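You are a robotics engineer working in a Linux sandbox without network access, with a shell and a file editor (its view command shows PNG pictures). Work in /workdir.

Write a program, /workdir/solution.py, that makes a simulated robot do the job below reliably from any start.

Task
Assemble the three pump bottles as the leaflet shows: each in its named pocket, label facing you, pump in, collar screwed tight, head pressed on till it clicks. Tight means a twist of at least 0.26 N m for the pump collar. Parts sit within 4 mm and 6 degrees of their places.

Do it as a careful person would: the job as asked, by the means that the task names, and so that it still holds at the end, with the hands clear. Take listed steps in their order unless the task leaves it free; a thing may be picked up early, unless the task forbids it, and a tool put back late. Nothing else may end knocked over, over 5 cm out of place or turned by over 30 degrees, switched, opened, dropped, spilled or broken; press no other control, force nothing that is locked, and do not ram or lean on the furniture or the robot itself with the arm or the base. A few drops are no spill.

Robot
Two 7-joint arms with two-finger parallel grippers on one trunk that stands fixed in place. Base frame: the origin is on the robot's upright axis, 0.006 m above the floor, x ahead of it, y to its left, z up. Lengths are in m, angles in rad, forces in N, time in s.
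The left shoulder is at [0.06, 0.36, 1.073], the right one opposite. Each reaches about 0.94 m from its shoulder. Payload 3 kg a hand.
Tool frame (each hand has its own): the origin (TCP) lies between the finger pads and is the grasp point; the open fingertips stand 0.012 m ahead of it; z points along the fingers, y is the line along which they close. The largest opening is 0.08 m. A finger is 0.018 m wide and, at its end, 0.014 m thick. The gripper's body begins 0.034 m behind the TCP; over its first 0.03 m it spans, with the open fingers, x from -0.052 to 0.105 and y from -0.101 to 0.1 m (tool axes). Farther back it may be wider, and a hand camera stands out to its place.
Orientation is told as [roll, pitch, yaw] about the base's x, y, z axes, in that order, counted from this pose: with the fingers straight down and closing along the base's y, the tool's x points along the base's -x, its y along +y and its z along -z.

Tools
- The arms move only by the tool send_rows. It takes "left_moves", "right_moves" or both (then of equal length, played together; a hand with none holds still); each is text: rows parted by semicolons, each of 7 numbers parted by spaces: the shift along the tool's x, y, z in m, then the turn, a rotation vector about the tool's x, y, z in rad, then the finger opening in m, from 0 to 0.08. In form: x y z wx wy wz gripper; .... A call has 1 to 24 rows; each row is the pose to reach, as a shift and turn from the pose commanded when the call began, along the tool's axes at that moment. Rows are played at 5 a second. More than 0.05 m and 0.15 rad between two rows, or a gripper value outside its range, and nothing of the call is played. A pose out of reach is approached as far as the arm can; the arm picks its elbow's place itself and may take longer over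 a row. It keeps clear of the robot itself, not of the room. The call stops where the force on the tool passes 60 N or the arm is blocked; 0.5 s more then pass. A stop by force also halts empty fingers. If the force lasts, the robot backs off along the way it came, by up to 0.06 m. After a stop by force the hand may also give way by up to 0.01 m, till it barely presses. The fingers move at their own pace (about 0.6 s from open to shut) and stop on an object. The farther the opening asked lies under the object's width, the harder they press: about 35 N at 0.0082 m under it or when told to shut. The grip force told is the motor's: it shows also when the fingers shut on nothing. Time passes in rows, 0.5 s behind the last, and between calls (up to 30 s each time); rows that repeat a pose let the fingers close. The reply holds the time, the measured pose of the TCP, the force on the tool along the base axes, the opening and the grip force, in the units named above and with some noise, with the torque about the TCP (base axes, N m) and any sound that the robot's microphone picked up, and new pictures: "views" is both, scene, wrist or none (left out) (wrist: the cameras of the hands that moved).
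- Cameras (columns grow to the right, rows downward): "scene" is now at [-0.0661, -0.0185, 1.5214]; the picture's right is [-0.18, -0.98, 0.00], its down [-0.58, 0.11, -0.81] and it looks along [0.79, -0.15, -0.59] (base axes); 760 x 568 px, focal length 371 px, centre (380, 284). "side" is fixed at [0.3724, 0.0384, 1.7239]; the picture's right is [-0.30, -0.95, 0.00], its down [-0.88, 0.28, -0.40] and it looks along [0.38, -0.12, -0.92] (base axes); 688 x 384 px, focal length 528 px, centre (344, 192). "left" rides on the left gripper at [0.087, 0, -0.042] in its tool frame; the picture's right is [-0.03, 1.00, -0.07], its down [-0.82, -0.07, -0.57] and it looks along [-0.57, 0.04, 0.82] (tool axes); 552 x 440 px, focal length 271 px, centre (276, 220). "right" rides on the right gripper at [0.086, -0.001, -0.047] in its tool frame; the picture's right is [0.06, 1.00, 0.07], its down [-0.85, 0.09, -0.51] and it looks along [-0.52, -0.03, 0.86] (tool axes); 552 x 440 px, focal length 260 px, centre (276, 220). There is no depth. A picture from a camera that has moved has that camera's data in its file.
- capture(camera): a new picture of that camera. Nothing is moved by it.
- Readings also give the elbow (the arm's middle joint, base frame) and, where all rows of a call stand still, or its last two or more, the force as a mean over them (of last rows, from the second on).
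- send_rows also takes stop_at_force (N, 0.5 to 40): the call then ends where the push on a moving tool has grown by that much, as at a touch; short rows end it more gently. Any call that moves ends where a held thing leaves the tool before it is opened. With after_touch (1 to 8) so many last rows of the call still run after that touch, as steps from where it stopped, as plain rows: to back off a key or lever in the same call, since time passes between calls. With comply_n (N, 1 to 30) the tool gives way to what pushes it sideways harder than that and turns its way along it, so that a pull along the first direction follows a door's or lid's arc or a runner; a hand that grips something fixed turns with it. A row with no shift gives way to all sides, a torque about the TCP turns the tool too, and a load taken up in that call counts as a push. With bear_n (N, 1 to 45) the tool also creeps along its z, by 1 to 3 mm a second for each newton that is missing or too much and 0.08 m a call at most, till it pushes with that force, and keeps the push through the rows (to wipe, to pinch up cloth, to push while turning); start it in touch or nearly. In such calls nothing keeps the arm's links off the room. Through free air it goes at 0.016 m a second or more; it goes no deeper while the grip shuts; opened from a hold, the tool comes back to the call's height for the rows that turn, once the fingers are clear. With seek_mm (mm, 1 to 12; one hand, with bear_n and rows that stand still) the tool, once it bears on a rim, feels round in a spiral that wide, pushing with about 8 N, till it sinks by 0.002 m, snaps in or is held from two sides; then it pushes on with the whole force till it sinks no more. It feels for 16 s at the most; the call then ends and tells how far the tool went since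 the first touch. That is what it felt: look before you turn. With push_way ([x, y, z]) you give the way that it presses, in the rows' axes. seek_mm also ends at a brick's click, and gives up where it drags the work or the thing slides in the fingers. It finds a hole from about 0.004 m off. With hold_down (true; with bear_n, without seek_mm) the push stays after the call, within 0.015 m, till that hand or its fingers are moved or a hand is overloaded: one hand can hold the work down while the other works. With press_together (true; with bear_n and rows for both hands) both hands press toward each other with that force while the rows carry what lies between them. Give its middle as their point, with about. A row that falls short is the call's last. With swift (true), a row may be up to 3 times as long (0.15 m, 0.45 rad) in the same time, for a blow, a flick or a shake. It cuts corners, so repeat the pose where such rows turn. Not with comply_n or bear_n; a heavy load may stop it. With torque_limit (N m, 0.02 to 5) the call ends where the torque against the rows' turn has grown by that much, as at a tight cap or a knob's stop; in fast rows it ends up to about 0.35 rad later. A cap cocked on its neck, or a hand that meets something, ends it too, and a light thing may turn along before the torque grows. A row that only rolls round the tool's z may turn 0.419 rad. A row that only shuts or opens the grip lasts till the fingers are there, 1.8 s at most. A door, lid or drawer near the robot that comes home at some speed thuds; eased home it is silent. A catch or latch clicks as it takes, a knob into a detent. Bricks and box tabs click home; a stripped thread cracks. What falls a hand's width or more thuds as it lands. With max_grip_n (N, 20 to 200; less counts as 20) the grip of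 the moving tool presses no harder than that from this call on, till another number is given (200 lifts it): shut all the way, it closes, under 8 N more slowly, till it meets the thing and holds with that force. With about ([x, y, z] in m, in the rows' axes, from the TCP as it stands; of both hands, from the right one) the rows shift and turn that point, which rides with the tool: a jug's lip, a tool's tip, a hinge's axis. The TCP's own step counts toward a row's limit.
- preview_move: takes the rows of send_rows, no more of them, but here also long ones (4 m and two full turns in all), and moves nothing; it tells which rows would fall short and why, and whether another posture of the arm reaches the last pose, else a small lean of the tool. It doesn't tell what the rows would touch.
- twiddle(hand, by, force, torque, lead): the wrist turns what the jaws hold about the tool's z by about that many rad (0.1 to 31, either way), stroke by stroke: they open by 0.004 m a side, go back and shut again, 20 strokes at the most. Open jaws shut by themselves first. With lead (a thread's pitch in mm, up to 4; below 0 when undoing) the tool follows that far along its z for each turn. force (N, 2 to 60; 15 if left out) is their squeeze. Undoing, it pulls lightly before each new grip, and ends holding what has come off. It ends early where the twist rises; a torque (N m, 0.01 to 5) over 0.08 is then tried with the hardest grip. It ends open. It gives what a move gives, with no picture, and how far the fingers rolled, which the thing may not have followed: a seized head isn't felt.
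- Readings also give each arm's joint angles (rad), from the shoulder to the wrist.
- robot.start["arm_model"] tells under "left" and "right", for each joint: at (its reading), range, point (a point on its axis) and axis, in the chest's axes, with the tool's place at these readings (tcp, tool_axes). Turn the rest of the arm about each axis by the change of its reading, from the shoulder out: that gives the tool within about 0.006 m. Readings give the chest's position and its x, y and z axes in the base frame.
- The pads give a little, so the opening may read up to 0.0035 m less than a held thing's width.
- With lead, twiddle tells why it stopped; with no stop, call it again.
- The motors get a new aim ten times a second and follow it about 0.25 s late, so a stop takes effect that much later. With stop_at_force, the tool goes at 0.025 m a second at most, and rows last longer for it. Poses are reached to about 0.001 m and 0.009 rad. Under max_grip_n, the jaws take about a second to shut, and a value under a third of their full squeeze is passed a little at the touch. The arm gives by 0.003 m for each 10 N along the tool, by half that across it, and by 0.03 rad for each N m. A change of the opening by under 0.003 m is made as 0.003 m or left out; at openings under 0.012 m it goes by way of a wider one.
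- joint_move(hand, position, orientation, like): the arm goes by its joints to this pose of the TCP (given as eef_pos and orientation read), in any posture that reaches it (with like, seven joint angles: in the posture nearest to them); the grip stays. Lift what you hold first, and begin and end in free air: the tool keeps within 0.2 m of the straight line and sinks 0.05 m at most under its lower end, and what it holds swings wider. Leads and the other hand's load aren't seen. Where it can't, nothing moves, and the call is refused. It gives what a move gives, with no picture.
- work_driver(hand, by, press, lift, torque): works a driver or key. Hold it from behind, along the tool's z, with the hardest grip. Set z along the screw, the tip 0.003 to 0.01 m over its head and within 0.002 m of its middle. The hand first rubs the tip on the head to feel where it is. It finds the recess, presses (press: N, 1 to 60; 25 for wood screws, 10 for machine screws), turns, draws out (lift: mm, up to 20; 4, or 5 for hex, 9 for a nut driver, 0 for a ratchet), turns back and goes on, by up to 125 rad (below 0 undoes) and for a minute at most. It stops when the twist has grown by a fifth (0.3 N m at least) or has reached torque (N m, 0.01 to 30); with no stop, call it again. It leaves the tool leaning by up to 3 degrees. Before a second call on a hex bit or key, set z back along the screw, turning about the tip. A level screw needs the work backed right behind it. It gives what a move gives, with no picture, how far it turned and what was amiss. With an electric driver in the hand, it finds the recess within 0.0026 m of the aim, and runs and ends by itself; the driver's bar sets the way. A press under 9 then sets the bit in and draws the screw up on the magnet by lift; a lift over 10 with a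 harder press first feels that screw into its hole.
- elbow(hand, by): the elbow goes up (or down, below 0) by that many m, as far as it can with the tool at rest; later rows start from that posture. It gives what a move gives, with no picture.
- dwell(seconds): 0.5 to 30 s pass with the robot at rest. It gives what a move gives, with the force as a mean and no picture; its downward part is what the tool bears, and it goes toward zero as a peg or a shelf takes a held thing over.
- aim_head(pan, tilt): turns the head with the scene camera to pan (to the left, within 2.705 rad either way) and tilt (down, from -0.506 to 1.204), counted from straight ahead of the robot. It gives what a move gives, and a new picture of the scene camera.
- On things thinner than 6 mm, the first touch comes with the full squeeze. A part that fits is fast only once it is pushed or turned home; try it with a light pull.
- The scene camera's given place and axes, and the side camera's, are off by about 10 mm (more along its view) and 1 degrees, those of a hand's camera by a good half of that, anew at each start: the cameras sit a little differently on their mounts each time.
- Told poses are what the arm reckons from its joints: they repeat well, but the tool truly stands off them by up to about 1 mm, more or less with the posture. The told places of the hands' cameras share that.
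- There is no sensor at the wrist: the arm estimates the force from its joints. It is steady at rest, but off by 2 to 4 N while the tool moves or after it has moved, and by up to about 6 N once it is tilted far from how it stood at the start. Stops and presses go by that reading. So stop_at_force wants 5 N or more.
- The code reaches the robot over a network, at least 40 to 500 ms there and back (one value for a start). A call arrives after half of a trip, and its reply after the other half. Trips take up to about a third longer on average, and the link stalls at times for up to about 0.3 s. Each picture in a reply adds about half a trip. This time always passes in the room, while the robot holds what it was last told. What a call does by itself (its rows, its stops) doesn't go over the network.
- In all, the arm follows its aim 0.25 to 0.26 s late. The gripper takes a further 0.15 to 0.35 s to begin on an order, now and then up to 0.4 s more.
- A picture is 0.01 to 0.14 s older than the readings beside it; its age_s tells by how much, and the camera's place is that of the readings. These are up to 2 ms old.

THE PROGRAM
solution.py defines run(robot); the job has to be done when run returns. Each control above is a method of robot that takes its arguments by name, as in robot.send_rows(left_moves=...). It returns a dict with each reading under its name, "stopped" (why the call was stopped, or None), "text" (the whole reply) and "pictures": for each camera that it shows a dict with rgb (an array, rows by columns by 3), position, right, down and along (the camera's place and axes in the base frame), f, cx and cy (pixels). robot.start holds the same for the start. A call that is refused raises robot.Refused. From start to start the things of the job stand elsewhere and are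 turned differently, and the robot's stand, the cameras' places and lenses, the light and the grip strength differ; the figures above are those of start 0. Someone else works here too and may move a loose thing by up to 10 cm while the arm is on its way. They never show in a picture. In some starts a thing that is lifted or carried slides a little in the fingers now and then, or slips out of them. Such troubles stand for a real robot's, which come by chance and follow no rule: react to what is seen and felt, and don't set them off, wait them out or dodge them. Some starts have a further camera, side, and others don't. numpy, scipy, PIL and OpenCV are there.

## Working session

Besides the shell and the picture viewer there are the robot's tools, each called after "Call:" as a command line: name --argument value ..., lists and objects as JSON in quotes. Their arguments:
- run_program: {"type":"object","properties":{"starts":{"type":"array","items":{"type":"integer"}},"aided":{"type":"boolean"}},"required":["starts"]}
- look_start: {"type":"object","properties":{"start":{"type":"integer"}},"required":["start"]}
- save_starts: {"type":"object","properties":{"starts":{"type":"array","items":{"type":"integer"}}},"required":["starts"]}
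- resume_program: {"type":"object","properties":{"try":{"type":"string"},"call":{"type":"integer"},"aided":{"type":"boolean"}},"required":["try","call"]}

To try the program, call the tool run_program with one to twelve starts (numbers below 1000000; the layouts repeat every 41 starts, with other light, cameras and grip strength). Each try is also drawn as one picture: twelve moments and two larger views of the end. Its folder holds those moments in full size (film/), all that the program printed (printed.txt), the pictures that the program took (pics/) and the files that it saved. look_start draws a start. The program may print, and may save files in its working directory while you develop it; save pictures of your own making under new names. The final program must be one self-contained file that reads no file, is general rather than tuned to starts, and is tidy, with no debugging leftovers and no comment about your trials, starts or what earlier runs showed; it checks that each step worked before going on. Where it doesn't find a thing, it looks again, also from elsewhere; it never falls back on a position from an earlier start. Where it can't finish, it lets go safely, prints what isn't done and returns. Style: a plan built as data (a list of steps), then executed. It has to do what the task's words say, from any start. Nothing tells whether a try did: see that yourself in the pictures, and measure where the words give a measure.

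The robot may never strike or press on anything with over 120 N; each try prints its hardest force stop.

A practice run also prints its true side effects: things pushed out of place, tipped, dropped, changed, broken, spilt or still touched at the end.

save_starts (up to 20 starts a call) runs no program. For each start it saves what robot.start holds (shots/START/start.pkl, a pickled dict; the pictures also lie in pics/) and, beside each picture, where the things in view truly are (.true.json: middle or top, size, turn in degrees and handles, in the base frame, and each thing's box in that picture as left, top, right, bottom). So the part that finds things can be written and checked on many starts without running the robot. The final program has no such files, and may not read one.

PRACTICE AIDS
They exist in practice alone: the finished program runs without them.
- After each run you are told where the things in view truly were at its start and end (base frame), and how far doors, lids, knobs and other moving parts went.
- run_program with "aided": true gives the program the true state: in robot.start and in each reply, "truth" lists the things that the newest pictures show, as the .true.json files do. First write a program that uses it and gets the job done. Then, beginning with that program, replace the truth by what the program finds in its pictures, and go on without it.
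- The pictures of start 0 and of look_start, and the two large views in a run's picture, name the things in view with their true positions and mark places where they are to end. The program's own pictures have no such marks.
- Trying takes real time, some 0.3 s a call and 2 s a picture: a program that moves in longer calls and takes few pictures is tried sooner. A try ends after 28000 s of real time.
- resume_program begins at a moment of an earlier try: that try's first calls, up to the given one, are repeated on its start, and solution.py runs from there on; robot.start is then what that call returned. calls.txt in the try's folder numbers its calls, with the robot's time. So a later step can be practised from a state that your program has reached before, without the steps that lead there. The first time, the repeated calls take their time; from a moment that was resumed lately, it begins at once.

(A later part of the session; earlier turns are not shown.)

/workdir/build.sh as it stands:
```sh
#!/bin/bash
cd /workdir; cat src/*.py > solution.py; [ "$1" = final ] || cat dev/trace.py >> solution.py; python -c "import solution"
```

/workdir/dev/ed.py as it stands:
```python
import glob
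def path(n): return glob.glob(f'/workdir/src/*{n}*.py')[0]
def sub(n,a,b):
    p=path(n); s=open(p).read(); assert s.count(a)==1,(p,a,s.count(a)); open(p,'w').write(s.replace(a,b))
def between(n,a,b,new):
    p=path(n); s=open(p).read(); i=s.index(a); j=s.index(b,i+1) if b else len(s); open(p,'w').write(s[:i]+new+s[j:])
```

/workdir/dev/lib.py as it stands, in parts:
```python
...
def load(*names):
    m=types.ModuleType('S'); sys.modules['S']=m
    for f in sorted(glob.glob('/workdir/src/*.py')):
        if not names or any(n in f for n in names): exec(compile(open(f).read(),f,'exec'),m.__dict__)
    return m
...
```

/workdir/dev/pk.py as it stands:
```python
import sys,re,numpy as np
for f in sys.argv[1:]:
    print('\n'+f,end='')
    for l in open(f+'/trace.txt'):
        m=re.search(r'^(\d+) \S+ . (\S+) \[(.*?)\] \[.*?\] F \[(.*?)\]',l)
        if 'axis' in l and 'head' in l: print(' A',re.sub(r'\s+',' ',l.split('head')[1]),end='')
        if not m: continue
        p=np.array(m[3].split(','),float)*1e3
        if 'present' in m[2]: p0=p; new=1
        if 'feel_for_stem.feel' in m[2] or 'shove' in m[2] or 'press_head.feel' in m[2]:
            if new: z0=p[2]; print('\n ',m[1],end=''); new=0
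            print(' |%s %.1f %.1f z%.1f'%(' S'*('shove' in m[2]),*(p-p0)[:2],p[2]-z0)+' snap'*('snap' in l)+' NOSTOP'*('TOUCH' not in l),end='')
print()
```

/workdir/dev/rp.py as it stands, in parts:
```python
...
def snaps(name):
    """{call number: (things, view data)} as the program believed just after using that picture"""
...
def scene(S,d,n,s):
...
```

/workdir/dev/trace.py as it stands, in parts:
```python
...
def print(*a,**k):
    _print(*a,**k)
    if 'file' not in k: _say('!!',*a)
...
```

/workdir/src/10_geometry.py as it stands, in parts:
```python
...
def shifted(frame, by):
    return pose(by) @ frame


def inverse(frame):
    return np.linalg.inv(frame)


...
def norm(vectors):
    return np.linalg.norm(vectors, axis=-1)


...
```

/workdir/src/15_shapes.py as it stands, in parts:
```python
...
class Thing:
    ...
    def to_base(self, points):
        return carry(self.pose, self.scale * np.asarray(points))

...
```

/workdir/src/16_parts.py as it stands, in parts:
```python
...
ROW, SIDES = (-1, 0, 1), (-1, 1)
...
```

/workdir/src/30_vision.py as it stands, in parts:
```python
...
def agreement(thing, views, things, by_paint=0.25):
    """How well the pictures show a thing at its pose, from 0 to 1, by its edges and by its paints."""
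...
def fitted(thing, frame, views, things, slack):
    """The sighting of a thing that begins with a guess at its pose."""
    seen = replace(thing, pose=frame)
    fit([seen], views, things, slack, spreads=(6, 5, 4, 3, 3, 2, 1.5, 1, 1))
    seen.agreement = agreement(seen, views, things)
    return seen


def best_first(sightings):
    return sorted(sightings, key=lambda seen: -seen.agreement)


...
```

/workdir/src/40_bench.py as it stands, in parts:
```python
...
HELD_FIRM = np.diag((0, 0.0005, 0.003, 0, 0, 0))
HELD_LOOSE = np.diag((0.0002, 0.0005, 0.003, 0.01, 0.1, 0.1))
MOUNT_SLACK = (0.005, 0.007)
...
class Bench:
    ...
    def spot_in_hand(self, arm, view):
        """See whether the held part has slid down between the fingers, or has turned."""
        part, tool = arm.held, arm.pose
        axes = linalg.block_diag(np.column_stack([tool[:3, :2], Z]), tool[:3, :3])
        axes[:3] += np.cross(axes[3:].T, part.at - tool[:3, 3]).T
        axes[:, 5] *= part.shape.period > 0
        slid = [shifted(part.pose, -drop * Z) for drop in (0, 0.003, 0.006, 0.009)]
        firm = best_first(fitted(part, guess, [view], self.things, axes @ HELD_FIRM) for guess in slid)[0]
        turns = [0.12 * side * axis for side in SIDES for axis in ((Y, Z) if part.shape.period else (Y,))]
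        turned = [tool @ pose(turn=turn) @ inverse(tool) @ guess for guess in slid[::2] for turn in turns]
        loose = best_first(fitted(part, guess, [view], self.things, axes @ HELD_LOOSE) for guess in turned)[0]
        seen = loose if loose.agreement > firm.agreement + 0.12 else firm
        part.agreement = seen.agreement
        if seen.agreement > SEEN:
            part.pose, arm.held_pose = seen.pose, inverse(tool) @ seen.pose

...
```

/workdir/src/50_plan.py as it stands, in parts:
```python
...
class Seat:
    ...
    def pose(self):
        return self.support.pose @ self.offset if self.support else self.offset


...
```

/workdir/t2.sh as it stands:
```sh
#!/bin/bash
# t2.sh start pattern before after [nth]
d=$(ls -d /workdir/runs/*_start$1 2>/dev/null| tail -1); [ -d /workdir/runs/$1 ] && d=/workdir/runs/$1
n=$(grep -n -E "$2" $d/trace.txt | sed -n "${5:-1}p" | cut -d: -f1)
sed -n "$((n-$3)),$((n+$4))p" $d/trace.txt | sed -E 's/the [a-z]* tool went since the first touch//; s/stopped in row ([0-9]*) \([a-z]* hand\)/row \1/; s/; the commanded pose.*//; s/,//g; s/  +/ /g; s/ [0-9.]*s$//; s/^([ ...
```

```bash
cd /workdir/dev; python -c "import rp; rp.snaps('026_start209')"; cat > b3.py <<'EOF'
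from lib import *
import rp,os
S=load(); from scipy import linalg
kind=sys.argv[1]
MID={'bottle':(0,0,.058),'pump':(0,0,-.036),'collar':(0,0,.0085),'head':(0,-.01275,.011)}
for f in sorted(glob.glob('/workdir/runs/02[3-9]*/snaps.pkl')):
    d=os.path.dirname(f); sn=pickle.load(open(f,'rb')); last=None
    for n,s in sn.items():
        if not s['held'] or kind not in s['held'] or (s['held']==last and '026' not in d): continue
        last=s['held']
        B,v=rp.scene(S,d,n,s); part=v.arm.held; tool=v.arm.pose
        tr=[t for t in s['truth'] if {'pump':'dip'}.get(kind,kind) in t['name'] and S.norm(t['centre']-part.at)<.06]
        if not tr: continue
        e=lambda p:'%4.1f %4.1f'%tuple(1e3*((p.to_base(MID[kind])-tr[0]['centre'])@tool[:3,:3])[::2])
        axes = linalg.block_diag(tool[:3,:3], tool[:3, :3])
        r=[S.fitted(part,S.shifted(part.pose,tool[:3,:3]@(x,0,z)),[v],B.things,axes@np.diag((.003,.0005,.003,0,0,0))) for x in (0,.004,-.004) for z in (0,.002,-.002)]
        print(d[-12:].replace('_start','/'),n,e(part),'%.2f'%S.agreement(part,[v],B.things),*['| %s %.2f'%(e(x),x.agreement) for x in [S.best_first(r)[0]]])
EOF
python b3.py collar | paste - -; python b3.py head | paste - -;  python b3.py pump | paste - -
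```

```text
023/200 169 -0.1 -0.1 0.79 | -1.3  0.2 0.81	023/201 164  0.9 -0.4 0.48 | -2.9  1.2 0.59
023/201 230 -0.2 -0.9 0.69 | -0.8 -1.2 0.77	023/201 294 -1.2 -1.2 0.76 | -1.5 -1.0 0.76
023/202 155 -0.6 -0.6 0.79 | -1.2 -0.3 0.80	023/202 268  0.2 -1.0 0.81 | -0.2 -0.9 0.82
023/202 372 -0.7 -1.2 0.72 |  0.6 -2.3 0.74	023/203 173 -0.1 -0.4 0.78 | -0.3 -0.2 0.79
023/203 242  0.1 -0.8 0.67 | -0.3  0.1 0.66	023/203 309  0.2 -1.0 0.70 | -1.0 -0.1 0.69
023/205 171  0.5  0.1 0.77 | -0.2  0.7 0.83	023/205 284  0.7 -0.5 0.84 | -0.0 -0.1 0.85
023/205 407  0.3 -0.1 0.65 | -0.1  0.7 0.67	023/206 166 -0.3 -0.5 0.76 | -1.6 -0.1 0.80
023/206 237 -0.9  0.3 0.76 | -1.7  0.4 0.79	023/206 322 -0.1 -0.3 0.73 | -0.9 -0.3 0.76
024/201 184 -0.4 -0.7 0.79 | -1.9  0.1 0.81	024/201 264 -1.1 -0.6 0.78 | -2.1 -0.2 0.80
024/201 334 -0.7 -0.2 0.73 | -1.4  0.2 0.76	024/205 153  0.5 -0.2 0.83 | -0.2  0.2 0.84
024/205 272  0.6 -0.2 0.80 |  0.2  0.0 0.82	024/205 381  0.5  0.2 0.20 |  1.1  0.1 0.37
024/206 159  0.3 -1.3 0.76 | -1.5 -0.4 0.78	024/206 222  0.4 -1.1 0.81 | -0.4 -0.7 0.81
024/206 280  0.5 -0.5 0.77 | -0.5  0.1 0.76	024/208 159 -0.2 -0.1 0.79 | -1.4  0.7 0.82
024/208 258 -0.6 -0.1 0.84 | -0.9  0.0 0.84	024/208 346  1.2 -0.4 0.74 | -0.5  0.6 0.75
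024/209 151  1.3 -0.9 0.75 | -0.0 -0.1 0.75	026/209 15  4.0 -1.6 0.64 |  0.1  0.4 0.79
026/209 22  4.0 -1.8 0.58 | -0.4  0.3 0.78	026/209 27  4.0 -2.1 0.70 |  0.7 -0.3 0.77
026/209 33  4.4 -2.1 0.66 |  0.7 -0.2 0.79	026/209 155  0.8 -0.5 0.78 | -0.0  0.0 0.80
023/201 386 -0.6 -0.9 0.41 |  1.0 -2.6 0.44	023/202 485  1.5 -0.9 0.32 |  5.0 -3.6 0.32
023/202 505 -0.3 -0.9 0.48 |  3.0 -2.6 0.48	023/202 523  1.3  2.8 0.11 |  1.0  2.8 0.11
023/203 394  1.0 -0.1 0.50 |  2.4 -1.4 0.43	023/203 415  1.1 -0.1 0.55 | -5.1  1.8 0.54
023/203 436  0.1  0.1 0.52 |  0.4 -1.2 0.55	023/205 524  0.5  0.4 0.49 |  1.0 -0.2 0.49
023/205 543  1.6  0.6 0.48 |  2.2  0.0 0.46	023/206 398 -0.6 -0.0 0.47 |  1.2 -1.1 0.50
023/206 418 -0.5  0.3 0.54 |  0.6 -1.1 0.53	023/206 438 -0.5  0.2 0.62 |  0.3 -1.3 0.63
024/201 394 -0.7 -0.8 0.52 |  1.4 -1.7 0.50	024/206 343  0.4  0.1 0.53 |  1.3 -0.4 0.53
024/208 434 -0.2 -0.1 0.45 |  1.1 -0.8 0.46	024/208 459 -0.1 -0.0 0.41 | -0.3 -0.1 0.40
024/208 483  0.4  0.2 0.56 |  1.2 -0.2 0.57	026/209 259  0.4 -0.4 0.55 |  1.5 -1.0 0.55
026/209 286 -0.1 -0.1 0.59 |  1.5 -1.2 0.59	026/209 313  0.6 -0.5 0.56 |  2.8 -1.5 0.55
023/200 124 -0.1  0.3 0.60 |  1.2 -0.9 0.62	023/200 138 -0.7  0.1 0.60 |  0.2 -0.9 0.60
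023/200 153  0.2  0.6 0.63 |  1.1 -0.6 0.61	023/201 115 -1.4 -2.7 0.62 | -1.2 -1.6 0.66
023/201 132 -1.0 -0.9 0.64 | -1.0 -1.3 0.66	023/201 149 -1.9 -2.3 0.59 | -5.0 -0.2 0.60
023/202 110  0.4 -0.8 0.61 | -0.3 -0.9 0.66	023/202 127 -0.3 -0.9 0.67 | -1.7  0.1 0.67
023/202 142 -0.3 -0.4 0.69 | -0.4 -0.3 0.69	023/203 119  0.3  0.3 0.67 |  0.4 -0.3 0.68
023/203 139  0.3 -0.4 0.67 |  0.3 -0.5 0.68	023/203 155  0.3 -0.1 0.64 |  0.3 -0.9 0.66
023/205 115  0.5 -1.1 0.52 |  1.1  0.2 0.63	023/205 141  0.8 -0.1 0.64 | -0.8  1.1 0.65
023/205 155  0.7 -0.5 0.64 | -0.3  0.7 0.63	023/206 118 -0.7 -0.6 0.63 |  0.5 -1.6 0.61
023/206 134  0.6 -1.0 0.61 |  1.0 -1.9 0.59	023/206 151  0.3 -0.4 0.61 |  0.8 -1.5 0.65
024/201 140 -0.4 -0.8 0.65 | -1.3 -0.1 0.67	024/201 155 -0.2 -0.5 0.63 | -1.7  0.6 0.63
024/201 169 -0.5 -0.7 0.59 | -1.5  0.0 0.62	024/205 112  1.5  0.2 0.60 |  1.5  0.2 0.60
024/205 126  0.1 -0.3 0.64 |  0.4 -0.4 0.64	024/205 139  0.6  0.5 0.58 |  0.1  0.9 0.60
024/206 114 -0.7 -0.1 0.61 |  0.8 -0.9 0.60	024/206 130 -0.3 -0.5 0.62 |  0.6 -1.0 0.63
024/206 145  0.1 -1.1 0.60 |  0.5 -1.4 0.61	024/208 116  0.3 -0.4 0.59 |  0.3 -0.4 0.59
024/208 130  0.5 -0.1 0.60 |  0.7 -0.2 0.62	024/208 145  0.5 -0.4 0.61 |  0.2 -0.1 0.62
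024/209 105  0.0  0.0 0.68 |  1.7 -1.2 0.67	024/209 120  0.3 -0.1 0.66 |  1.4 -0.9 0.65
024/209 135  0.4 -0.2 0.65 |  1.1 -0.7 0.63	026/209 132  0.5 -0.7 0.64 |  1.4 -1.3 0.64
026/209 137  0.3  1.2 0.50 |  1.0  0.0 0.60	026/209 139 -0.1  0.3 0.67 |  0.8 -0.4 0.65
```

```bash
cd /workdir/dev; python - <<'EOF'
from ed import *
between('40','        slid = [shifted(part.pose','        part.agreement = seen.agreement','''        slid = [shifted(part.pose, -drop * Z) for drop in (0, 0.003, 0.006, 0.009)]
        pushed = [shifted(guess, 0.004 * side * tool[:3, 0]) for guess in slid[:3] for side in SIDES]
        turns = [0.12 * side * axis for side in SIDES for axis in ((Y, Z) if part.shape.period else (Y,))]
        turned = [tool @ pose(turn=turn) @ inverse(tool) @ guess for guess in slid[::2] for turn in turns]
        cases = ((slid, HELD_FIRM, 0), (pushed, HELD_PUSHED, 0.07), (turned, HELD_TURNED, 0.12))
        doubts = {fitted(part, guess, [view], self.things, axes @ slack): doubt
                  for guesses, slack, doubt in cases for guess in guesses}
        seen = max(doubts, key=lambda seen: seen.agreement - doubts[seen])
''')
sub('40','has slid down between the fingers, or has turned','has slid between the fingers, or has turned')
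sub('40','HELD_LOOSE = ','HELD_PUSHED = np.diag((0.003, 0.0005, 0.003, 0, 0, 0))\nHELD_TURNED = ')
EOF
cd ..; ./build.sh; python dev/pk.py runs/026_start209 | cut -c1-420; ./t2.sh 209 'passed its limit' 2 6
```

```text
runs/026_start209
  264 | -2.4 3.2 z0.0 | -0.2 0.1 z-2.1 | S -0.2 -0.3 z-9.3 snap A  0.67 [ 0. -0.1 0.7] 0.1 err [-0.1 0.4 -0.1] yaw 0 tilt 0/1  | 0.1 -0.6 z5.8 | S 0.6 -0.1 z5.6 A  0.69 [ 0. -0.1 0.3] -0.9 err [ 0.2 0.9 -0.5] yaw -1 tilt 0/0 
  290 | -2.7 2.8 z0.0 | 0.3 -0.3 z-1.6 | S -0.3 -0.5 z-9.4 snap A  0.68 [ 0.1 -0.2 0.8] 0.6 err [ 0.6 -0.6 0. ] yaw 2 tilt 0/1  | 0.1 -0.9 z5.9 NOSTOP | S 0.3 -0.6 z5.6 A  0.70 [-0. -0.1 1. ] -0.4 err [-0.2 -1. 1.3] yaw 1 tilt 0/1 
  316 | 0.7 5.1 z0.0 | -0.1 0.6 z-2.6 | S 0.1 0.4 z-9.4 snap A  0.65 [-0. -0.1 0.5] -0.4 err [ 0.9 0.1 -0.3] yaw -0 tilt 0/0  | 0.8 -0.2 z5.6 | S 1.3 -0.2 z5.5 A  0.70 [-0. -0. 0.4] -0.5 err [ 0.1 -0.5 -0.4] yaw -0 tilt 0/0 
110 r tighten [.6045 .1422 .87] [-.002 -.014 1.168] F [-5.1 -8.1 38.9] M .23 w .0372 48
111 r tighten [.6046 .1422 .8699] [-.002 -.014 1.068] F [-6.0 -8.7 41.2] M .29 w .0372 48
112 r tighten [.6048 .1422 .8702] [.002 -.011 .972] F [-1.8 -2.4 4.1] M .24 w .037 48 row 1: the force on the tool passed its limit at 60 N (the readings are from after the
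113 r tighten [.6048 .1429 .87] [.0 -.016 .972] F [-6.3 -8.2 22.5] M .21 w .037 48
114 r tighten [.6051 .1432 .8703] [.0 -.019 .878] F [-7.6 -10.1 25.9] M .27 w .037 48
115 r tighten [.6077 .1446 .8699] [-.002 -.028 .777] F [-.4 -4.5 28.6] M .4 w .037 48
116 r tighten [.6078 .1446 .8699] [-.002 -.026 .693] F [-4.9 -7.9 33.3] M .74 w .037 48
117 r tighten [.6082 .1448 .8699] [.002 -.032 .653] F [-4.0 -8.2 36.3] M .63 w .037 48
118 r tighten [.6083 .145 .8696] [.002 -.032 .621] F [-3.9 -7.5 38.4] M .72 w .0367 48
```

Call:
run_program --starts '[206,207,210,211,212,213]' --aided true

```text
start 206: the program ran to its end; ended at 658 s after 420 calls; force stops 1, the hardest at 60 N; side effects: none; picture: runs/027_start206/film.png
truly, at the start (base frame, m): stone bottle holder middle [0.823, 0.039, 0.75], turned -158.0 degrees; brown shampoo bottle middle [0.75, 0.302, 0.793], turned 54.0 degrees; pump with dip tube middle [0.781, -0.196, 0.813], turned -52.0 degrees; green conditioner bottle middle [0.73, 0.439, 0.793], turned -168.0 degrees; pump with dip tube middle [0.785, -0.267, 0.813], turned -177.0 degrees; blue body wash bottle middle [0.832, 0.433, 0.793], turned 129.0 degrees; pump with dip tube middle [0.789, -0.338, 0.813], turned -153.0 degrees; pump collar middle [0.729, -0.21, 0.746], turned 161.0 degrees; pump head middle [0.629, -0.204, 0.748], turned -89.0 degrees; pump collar middle [0.705, -0.267, 0.746], turned 128.0 degrees; pump head middle [0.643, -0.29, 0.748], turned -10.0 degrees; pump collar middle [0.719, -0.335, 0.746], turned -145.0 degrees; pump head middle [0.67, -0.359, 0.748], turned -72.0 degrees; pump tray middle [0.724, -0.271, 0.79], turned -87.0 degrees; bottle tray middle [0.781, 0.396, 0.741], turned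 -67.0 degrees
truly, at the end (base frame, m): stone bottle holder middle [0.648, 0.037, 0.75], turned -94.0 degrees; brown shampoo bottle middle [0.653, 0.116, 0.797], turned -94.0 degrees; pump with dip tube middle [0.642, -0.042, 0.818], turned -35.0 degrees; green conditioner bottle middle [0.647, 0.037, 0.797], turned -95.0 degrees; pump with dip tube middle [0.654, 0.117, 0.818], turned -141.0 degrees; blue body wash bottle middle [0.642, -0.043, 0.797], turned -95.0 degrees; pump with dip tube middle [0.648, 0.037, 0.818], turned -135.0 degrees; pump collar middle [0.642, -0.043, 0.849], turned -82.0 degrees; pump head middle [0.642, 0.118, 0.888], turned -95.0 degrees; pump collar middle [0.653, 0.116, 0.849], turned -108.0 degrees; pump head middle [0.63, -0.042, 0.888], turned -93.0 degrees; pump collar middle [0.647, 0.037, 0.849], turned -38.0 degrees; pump head middle [0.636, 0.038, 0.888], turned -94.0 degrees
The three bottles are assembled.
clock 658.0 calls 420 cpu 43

start 207: the program ran to its end; ended at 224 s after 106 calls; force stops 0; side effects: none; picture: runs/027_start207/film.png
truly, at the start (base frame, m): stone bottle holder middle [0.818, -0.008, 0.758], turned -174.0 degrees; brown shampoo bottle middle [0.76, 0.258, 0.8], turned -177.0 degrees; pump with dip tube middle [0.809, -0.289, 0.82], turned 147.0 degrees; green conditioner bottle middle [0.655, 0.345, 0.8], turned -47.0 degrees; pump with dip tube middle [0.795, -0.358, 0.82], turned 86.0 degrees; blue body wash bottle middle [0.688, 0.205, 0.8], turned 150.0 degrees; pump with dip tube middle [0.78, -0.427, 0.82], turned -166.0 degrees; pump collar middle [0.754, -0.295, 0.753], turned 161.0 degrees; pump head middle [0.683, -0.235, 0.756], turned 162.0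 degrees; pump collar middle [0.727, -0.365, 0.753], turned -99.0 degrees; pump head middle [0.664, -0.345, 0.756], turned 13.0 degrees; pump collar middle [0.701, -0.432, 0.753], turned -144.0 degrees; pump head middle [0.665, -0.408, 0.756], turned -25.0 degrees; bottle tray middle [0.728, 0.273, 0.749], turned -85.0 degrees
truly, at the end (base frame, m): stone bottle holder middle [0.65, -0.039, 0.758], turned -90.0 degrees; brown shampoo bottle middle [0.65, 0.04, 0.805], turned -90.0 degrees; pump with dip tube middle [0.809, -0.289, 0.82], turned 147.0 degrees; green conditioner bottle middle [0.65, -0.04, 0.805], turned -90.0 degrees; pump with dip tube middle [0.795, -0.358, 0.82], turned 86.0 degrees; blue body wash bottle middle [0.65, -0.119, 0.805], turned -89.0 degrees; pump with dip tube middle [0.78, -0.427, 0.82], turned -166.0 degrees; pump collar middle [0.754, -0.295, 0.753], turned 161.0 degrees; pump head middle [0.683, -0.235, 0.756], turned 162.0 degrees; pump collar middle [0.727, -0.365, 0.753], turned -99.0 degrees; pump head middle [0.664, -0.345, 0.756], turned 13.0 degrees; pump collar middle [0.701, -0.432, 0.753], turned -144.0 degrees; pump head middle [0.665, -0.408, 0.756], turned -25.0 degrees
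Trying to stand the right bottle in its pocket: the left hand did not get to its place (stopped in row 16 (left hand): the arm was blocked; the commanded pose is now the measured one).
Trying to stand the right bottle in its pocket: the left hand did not get to its place (stopped in row 1 (left hand): the arm was blocked; the commanded pose is now the measured one).
Trying to put the left pump in: the left hand did not get to its place (stopped in row 9 (left hand): the arm was blocked (forearm on something outside); the commanded pose is now the measured one).
Trying to put the left pump in: the left hand did not get to its place (stopped in row 2 (left hand): the arm was blocked (forearm on something outside); the commanded pose is now the measured one).
Trying to put the left pump in: the left hand did not get to its place (stopped in row 2 (left hand): the arm was blocked (forearm on something outside); the commanded pose is now the measured one).
Trying to put the left pump in: the left hand did not get to its place (stopped in row 3 (left hand): the arm was blocked; the commanded pose is now the measured one).
Trying to put the left pump in: the left hand did not get to its place (stopped in row 2 (left hand): the arm was blocked; the commanded pose is now the measured one).
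Not done: put the left pump in; put the middle pump in; put the right pump in; lay the left collar on; screw the left collar tight; lay the middle collar on; screw the middle collar tight; lay the right collar on; screw the right collar tight; put the left head on; press the left head home; put the middle head on; press the middle head home; put the right head on; press the right head home; check the finished set.
clock 224.3 calls 106 cpu 21

start 210: the program ran to its end; ended at 689 s after 425 calls; force stops 0; side effects: none; picture: runs/027_start210/film.png
truly, at the start (base frame, m): stone bottle holder middle [0.833, 0.012, 0.764], turned -32.0 degrees; brown shampoo bottle middle [0.722, 0.217, 0.81], turned -116.0 degrees; pump with dip tube middle [0.822, -0.228, 0.832], turned 63.0 degrees; green conditioner bottle middle [0.716, 0.35, 0.81], turned 0.0 degrees; pump with dip tube middle [0.817, -0.305, 0.832], turned -28.0 degrees; blue body wash bottle middle [0.832, 0.263, 0.81], turned -91.0 degrees; pump with dip tube middle [0.813, -0.382, 0.832], turned 91.0 degrees; pump collar middle [0.75, -0.203, 0.759], turned 132.0 degrees; pump head middle [0.699, -0.206, 0.762], turned -6.0 degrees; pump collar middle [0.766, -0.295, 0.759], turned -118.0 degrees; pump head middle [0.668, -0.277, 0.762], turned 52.0 degrees; pump collar middle [0.761, -0.377, 0.759], turned 41.0 degrees; pump head middle [0.682, -0.351, 0.762], turned 38.0 degrees; bottle tray middle [0.768, 0.268, 0.754], turned -91.0 degrees; pump tray middle [0.751, -0.301, 0.807], turned -93.0 degrees
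truly, at the end (base frame, m): stone bottle holder middle [0.683, -0.007, 0.764], turned -91.0 degrees; brown shampoo bottle middle [0.684, 0.08, 0.815], turned -91.0 degrees; pump with dip tube middle [0.683, -0.093, 0.838], turned 97.0 degrees; green conditioner bottle middle [0.684, -0.006, 0.815], turned -91.0 degrees; pump with dip tube middle [0.685, 0.08, 0.838], turned 11.0 degrees; blue body wash bottle middle [0.683, -0.093, 0.815], turned -91.0 degrees; pump with dip tube middle [0.684, -0.007, 0.838], turned 131.0 degrees; pump collar middle [0.683, -0.093, 0.871], turned 125.0 degrees; pump head middle [0.67, -0.007, 0.914], turned -91.0 degrees; pump collar middle [0.684, 0.08, 0.871], turned -33.0 degrees; pump head middle [0.67, -0.093, 0.914], turned -90.0 degrees; pump collar middle [0.684, -0.006, 0.871], turned 139.0 degrees; pump head middle [0.671, 0.08, 0.914], turned -90.0 degrees
Trying to lay the right collar on: the right hand did not get to its place (it fell short).
Trying to lay the right collar on: the right hand did not get to its place (it fell short).
The three bottles are assembled.
clock 688.7 calls 425 cpu 57

start 211: the program ran to its end; ended at 351 s after 187 calls; force stops 0; side effects: none; picture: runs/027_start211/film.png
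truly, at the start (base frame, m): stone bottle holder middle [0.763, 0.184, 0.765], turned 27.0 degrees; brown shampoo bottle middle [0.757, 0.542, 0.809], turned 29.0 degrees; pump with dip tube middle [0.742, 0.015, 0.829], turned -65.0 degrees; green conditioner bottle middle [0.665, 0.524, 0.809], turned 78.0 degrees; pump with dip tube middle [0.769, -0.053, 0.829], turned 30.0 degrees; blue body wash bottle middle [0.704, 0.615, 0.809], turned 154.0 degrees; pump with dip tube middle [0.796, -0.121, 0.829], turned 133.0 degrees; pump collar middle [0.677, 0.008, 0.761], turned -83.0 degrees; pump head middle [0.636, -0.009, 0.763], turned 65.0 degrees; pump collar middle [0.72, -0.083, 0.761], turned -78.0 degrees; pump head middle [0.628, -0.104, 0.763], turned 159.0 degrees; pump collar middle [0.748, -0.131, 0.761], turned 106.0 degrees; pump head middle [0.69, -0.175, 0.763], turned -19.0 degrees; pump tray middle [0.71, -0.077, 0.806], turned -68.0 degrees
truly, at the end (base frame, m): stone bottle holder middle [0.59, 0.18, 0.765], turned -90.0 degrees; brown shampoo bottle middle [0.59, 0.262, 0.814], turned -90.0 degrees; pump with dip tube middle [0.589, 0.262, 0.835], turned -53.0 degrees; green conditioner bottle middle [0.59, 0.18, 0.814], turned -89.0 degrees; pump with dip tube middle [0.59, 0.18, 0.835], turned 58.0 degrees; blue body wash bottle middle [0.59, 0.099, 0.814], turned -90.0 degrees; pump with dip tube middle [0.59, 0.099, 0.835], turned 164.0 degrees; pump collar middle [0.692, 0.009, 0.761], turned -85.0 degrees; pump head middle [0.655, -0.008, 0.761], turned 65.0 degrees; pump collar middle [0.733, -0.084, 0.761], turned -79.0 degrees; pump head middle [0.641, -0.103, 0.763], turned 157.0 degrees; pump collar middle [0.76, -0.132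, 0.761], turned 104.0 degrees; pump head middle [0.701, -0.175, 0.763], turned -21.0 degrees
Trying to lay the left collar on: the fingers met something on their way to the third collar.
Trying to lay the left collar on: the fingers met something on their way to the third collar.
Trying to lay the left collar on: the fingers met something on their way to the third collar.
Trying to lay the left collar on: the fingers met something on their way to the third collar.
Trying to lay the left collar on: the fingers met something on their way to the third collar.
Not done: lay the left collar on; screw the left collar tight; lay the middle collar on; screw the middle collar tight; lay the right collar on; screw the right collar tight; put the left head on; press the left head home; put the middle head on; press the middle head home; put the right head on; press the right head home; check the finished set.
clock 351.1 calls 187 cpu 39

start 212: the program ran to its end; ended at 957 s after 558 calls; force stops 0; side effects: none; picture: runs/027_start212/film.png
truly, at the start (base frame, m): stone bottle holder middle [0.817, 0.133, 0.75], turned 87.0 degrees; brown shampoo bottle middle [0.731, 0.455, 0.798], turned -34.0 degrees; pump with dip tube middle [0.832, -0.102, 0.821], turned 150.0 degrees; green conditioner bottle middle [0.641, 0.398, 0.798], turned -1.0 degrees; pump with dip tube middle [0.822, -0.181, 0.821], turned 145.0 degrees; blue body wash bottle middle [0.613, 0.543, 0.798], turned -111.0 degrees; pump with dip tube middle [0.812, -0.26, 0.821], turned 119.0 degrees; pump collar middle [0.745, -0.087, 0.746], turned 49.0 degrees; pump head middle [0.675, -0.084, 0.748], turned -177.0 degrees; pump collar middle [0.731, -0.15, 0.746],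 turned -78.0 degrees; pump head middle [0.665, -0.153, 0.748], turned 149.0 degrees; pump collar middle [0.734, -0.274, 0.746], turned 60.0 degrees; pump head middle [0.664, -0.231, 0.748], turned 13.0 degrees; bottle tray middle [0.683, 0.464, 0.739], turned -82.0 degrees; pump tray middle [0.753, -0.172, 0.795], turned -97.0 degrees
truly, at the end (base frame, m): stone bottle holder middle [0.632, 0.151, 0.75], turned -83.0 degrees; brown shampoo bottle middle [0.622, 0.24, 0.804], turned -83.0 degrees; pump with dip tube middle [0.643, 0.063, 0.827], turned 161.0 degrees; green conditioner bottle middle [0.632, 0.151, 0.804], turned -84.0 degrees; pump with dip tube middle [0.622, 0.241, 0.827], turned -152.0 degrees; blue body wash bottle middle [0.644, 0.063, 0.804], turned -83.0 degrees; pump with dip tube middle [0.632, 0.151, 0.827], turned 176.0 degrees; pump collar middle [0.632, 0.151, 0.862], turned 31.0 degrees; pump head middle [0.608, 0.24, 0.906], turned -87.0 degrees; pump collar middle [0.622, 0.24, 0.862], turned -88.0 degrees; pump head middle [0.63, 0.062, 0.906], turned -85.0 degrees; pump collar middle [0.644, 0.063, 0.862], turned 6.0 degrees; pump head middle [0.618, 0.151, 0.906], turned -88.0 degrees
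Trying to put the right head on: the third head does not sit in its place.
The three bottles are assembled.
clock 957.0 calls 558 cpu 60

start 213: the program ran to its end; ended at 818 s after 501 calls; force stops 1, the hardest at 60 N; side effects: none; picture: runs/027_start213/film.png
truly, at the start (base frame, m): stone bottle holder middle [0.779, 0.084, 0.76], turned 166.0 degrees; brown shampoo bottle middle [0.701, 0.414, 0.806], turned -15.0 degrees; pump with dip tube middle [0.781, -0.173, 0.828], turned -179.0 degrees; green conditioner bottle middle [0.637, 0.31, 0.806], turned 102.0 degrees; pump with dip tube middle [0.787, -0.25, 0.828], turned 41.0 degrees; blue body wash bottle middle [0.632, 0.48, 0.806], turned 131.0 degrees; pump with dip tube middle [0.793, -0.328, 0.828], turned 142.0 degrees; pump collar middle [0.712, -0.156, 0.755], turned 76.0 degrees; pump head middle [0.64, -0.178, 0.758], turned 83.0 degrees; pump collar middle [0.712, -0.244, 0.755], turned -117.0 degrees; pump head middle [0.633, -0.242, 0.758], turned 110.0 degrees; pump collar middle [0.73, -0.323, 0.755], turned -68.0 degrees; pump head middle [0.672, -0.323, 0.758], turned -145.0 degrees; pump tray middle [0.72, -0.256, 0.803], turned -86.0 degrees; bottle tray middle [0.675, 0.397, 0.75], turned -89.0 degrees
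truly, at the end (base frame, m): stone bottle holder middle [0.642, 0.061, 0.76], turned -90.0 degrees; brown shampoo bottle middle [0.641, 0.148, 0.811], turned -90.0 degrees; pump with dip tube middle [0.642, 0.061, 0.834], turned -160.0 degrees; green conditioner bottle middle [0.642, 0.061, 0.811], turned -90.0 degrees; pump with dip tube middle [0.641, 0.147, 0.834], turned 89.0 degrees; blue body wash bottle middle [0.642, -0.025, 0.811], turned -90.0 degrees; pump with dip tube middle [0.642, -0.026, 0.834], turned 164.0 degrees; pump collar middle [0.642, -0.025, 0.867], turned 129.0 degrees; pump head middle [0.627, 0.147, 0.91], turned -89.0 degrees; pump collar middle [0.641, 0.148, 0.867], turned -101.0 degrees; pump head middle [0.629, -0.026, 0.91], turned -89.0 degrees; pump collar middle [0.642, 0.061, 0.867], turned -54.0 degrees; pump head middle [0.629, 0.061, 0.91], turned -91.0 degrees; bottle tray middle [0.675, 0.397, 0.75], turned -89.0 degrees
The three bottles are assembled.
clock 817.5 calls 501 cpu 50
```

```bash
cd /workdir; (cd dev; for s in 211 212; do OMP_NUM_THREADS=1 nohup python -c "import rp; rp.snaps('$s')" >/dev/null 2>&1 & done); ./t2.sh 207 '!!' 8 12 | cut -c1-170; ./t2.sh 207 '!!' 12 3 3 | cut -c1-170; python - <<'EOF'
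import pickle
s,log=pickle.load(open('runs/027_start207/log.pkl','rb'))
L=[r for n,r in log if not isinstance(r,str)]; last=None
for i,r in enumerate(L,1):
    if 'left_joint angles' in r and i<100:
        q=[round(x,1) for x in r['left_joint angles']]
        if last is None or max(abs(a-b) for a,b in zip(q,last))>.35: print(i,q,[round(x,2) for x in r['left_elbow']],[round(x,2) for x in r['left_eef_pos']+r['left_orientation'][1:]]); last=q
print(s['arm_model']['left']['range'])
EOF
```

```text
56 l put.feel [.6508 -.119 .8607] [.003 -.005 -.002] F [.1 -.4 3.1] M .01 w .0249 65 TOUCH
57 l let_go.release [.6498 -.1188 .8607] [.003 -.005 -.002] F [1.1 -.3 2.1] M .01 w .0508 0
58 l let_go.move [.6511 -.1199 .8785] [.003 -.005 -.002] F [.1 -.3 -1.1] M .04 w .0508 0
59 PIC left put.let_go.picture
 spot holder True .83 moved [.1 .2 . ] .0 err [-.2 -1.1 .4] yaw 0 tilt 0/0
 axis blue bottle .74 [-. .1 .1] .1 err [. .1 .4] yaw -1 tilt 0/0
60 l let_go.move [.6503 -.1193 .93] [.005 -.003 -.002] F [.5 -.3 .8] M -.01 w .0508 0
61 l park.move [.4267 .396 1.092] [.005 .005 .005] F [-.2 -2.4 .9] M .06 w .0798 0 the left forearm leant on something up to 49 N row 16: the arm was blocked
!! Trying to stand the right bottle in its pocket: the left hand did not get to its place (row 16: the arm was blocked
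62 l park.move [.4253 .4018 1.0951] [.007 .005 .004] F [-.8 -1.0 .0] M -.05 w .0798 0 the left forearm leant on something up to 35 N row 1: the arm was blocked
!! Trying to stand the right bottle in its pocket: the left hand did not get to its place (row 1: the arm was blocked
63 l park.move [.4212 .42 1.1] [.0 -.002 .004] F [1.3 -1.3 1.0] M -.02 w .0798 0
64 r travel.move [.5575 -.121 .9662] [-.003 -.077 .007] F [-.3 -.1 .8] M -.1 w .08 0
65 PIC right look_from_front.look.picture
 spot holder True .84 moved [-.3 .5 . ] -.0 err [-.5 -.6 .4] yaw 0 tilt 0/0
 label blue bottle [1.3 . . . ]
== STEP 3 stand the middle bottle in its pocket after call 65
 plan green bottle left cost .0 lean .0 at [. . .1099] way [. . 1.]
66 r park.move [.4196 -.4208 1.1] [.002 .0 .0] F [-.8 -.9 -.8] M -.12 w .08 0
67 l travel.move [.6541 .3447 .9267] [.004 .005 -.03] F [-1.0 -.2 -1.0] M -.02 w .0458 0
68 PIC left take.approach.picture
 axis brown bottle .69 [ . -. .] -.4 err [-.5 -.6 .3] yaw -0 tilt 0/0
98 l let_go.move [.6497 .04 .9298] [.005 .002 .524] F [.4 -.2 -1.3] M -.08 w .0508 0
99 l travel.move [.5412 .039 .9783] [-.002 -.101 .0] F [1.7 .6 .2] M -.1 w .0798 0
100 PIC left look_from_front.look.picture
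 spot holder True .78 moved [-.5 -.4 . ] -.0 err [-1. -.8 .4] yaw 0 tilt 0/0
 label brown bottle [1.3 . . . ]
== STEP 5 put the left pump in after call 100
 plan first pump right cost .5 lean .0 at [. . .0175] way [. . 1.]
 plan second pump right cost .5 lean .0 at [. . .0175] way [. . 1.]
 plan third pump right cost .1 lean .0 at [. . .0175] way [. . 1.]
 plan third pump right cost .1 lean .0 at [. . .0175] way [. . 1.]
101 l park.move [.4629 .2793 1.0539] [-.007 -.045 .002] F [.9 -1.2 .9] M .04 w .0798 0 the left forearm leant on something up to 66 N row 9: the arm was blocked (forearm 
!! Trying to put the left pump in: the left hand did not get to its place (row 9: the arm was blocked (forearm on something outside)
 plan third pump right cost .1 lean .0 at [. . .0175] way [. . 1.]
102 l park.move [.4574 .2956 1.0594] [-.003 -.043 -.004] F [.2 -1.5 1.4] M .02 w .0798 0 the left forearm leant on something up to 62 N hardest press of base trunk or arm
!! Trying to put the left pump in: the left hand did not get to its place (row 2: the arm was blocked (forearm on something outside)
1 [0.1, -0.6, -0.2, 2.6, -0.1, 1.2, -0.0] [-0.05, 0.39, 1.38] [0.42, 0.42, 1.1, 0.0, 0.0]
7 [0.3, 0.2, 0.0, 1.7, 0.0, 1.4, 0.3] [0.2, 0.32, 1.37] [0.62, 0.18, 1.1, 0.15, -0.0]
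9 [0.0, 0.1, -0.2, 1.8, 0.0, 1.4, -0.2] [0.18, 0.37, 1.38] [0.62, 0.45, 1.1, 0.15, 0.0]
11 [0.1, 0.2, -0.0, 1.9, -0.1, 1.0, -1.0] [0.22, 0.35, 1.36] [0.66, 0.34, 1.0, 0.06, -1.1]
13 [0.2, 0.2, -0.1, 2.0, 0.0, 1.0, 0.1] [0.19, 0.34, 1.37] [0.62, 0.27, 1.0, 0.06, 0.0]
15 [0.3, 0.4, -0.2, 1.8, 0.3, 1.1, 1.1] [0.24, 0.32, 1.34] [0.68, 0.23, 1.01, 0.21, 1.1]
17 [0.2, -0.6, -0.3, 2.6, -0.2, 1.2, -0.0] [-0.05, 0.4, 1.38] [0.42, 0.42, 1.1, -0.0, -0.0]
29 [0.3, 0.4, -0.3, 1.9, 0.4, 0.9, -1.8] [0.25, 0.32, 1.33] [0.69, 0.32, 0.95, -0.14, -1.57]
31 [0.2, -0.6, -0.3, 2.6, -0.2, 1.2, 0.0] [-0.06, 0.41, 1.38] [0.42, 0.42, 1.1, 0.0, 0.0]
47 [0.5, 0.5, -0.3, 1.8, 0.1, 0.9, -1.9] [0.26, 0.28, 1.32] [0.69, 0.21, 0.93, 0.0, -2.09]
53 [1.0, 0.9, -0.4, 1.2, 0.4, 1.1, 0.5] [0.26, 0.14, 1.2] [0.65, -0.12, 0.9, 0.01, -0.01]
61 [0.7, -0.8, -0.7, 2.5, -0.5, 1.3, 0.3] [-0.03, 0.52, 1.34] [0.43, 0.4, 1.09, 0.01, 0.01]
67 [0.8, 0.5, -0.9, 2.0, 0.5, 0.9, -0.3] [0.24, 0.26, 1.33] [0.65, 0.34, 0.93, 0.01, -0.03]
73 [1.0, 0.8, -0.5, 1.5, 0.4, 1.0, -0.4] [0.24, 0.15, 1.25] [0.65, -0.04, 0.9, -0.01, -0.78]
83 [1.5, 0.4, -0.8, 1.9, 0.3, 0.9, 0.5] [0.14, 0.19, 1.34] [0.54, -0.04, 0.98, -0.09, 0.01]
85 [0.6, 0.7, -0.6, 1.5, 0.4, 1.0, -1.1] [0.3, 0.25, 1.26] [0.76, 0.26, 0.93, 0.0, -1.01]
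91 [1.2, 0.8, -0.8, 1.7, 0.6, 1.0, 0.7] [0.22, 0.15, 1.26] [0.65, 0.04, 0.9, 0.0, 0.53]
99 [1.5, 0.3, -1.0, 2.1, 0.2, 0.8, 0.4] [0.13, 0.23, 1.36] [0.54, 0.04, 0.98, -0.1, 0.0]
[[-2.86234, 2.86234], [-1.72788, 1.72788], [-2.86234, 2.86234], [0.10472, 3.03687], [-2.86234, 2.86234], [-0.57596, 3.12414], [-3.64774, 2.07694]]
```

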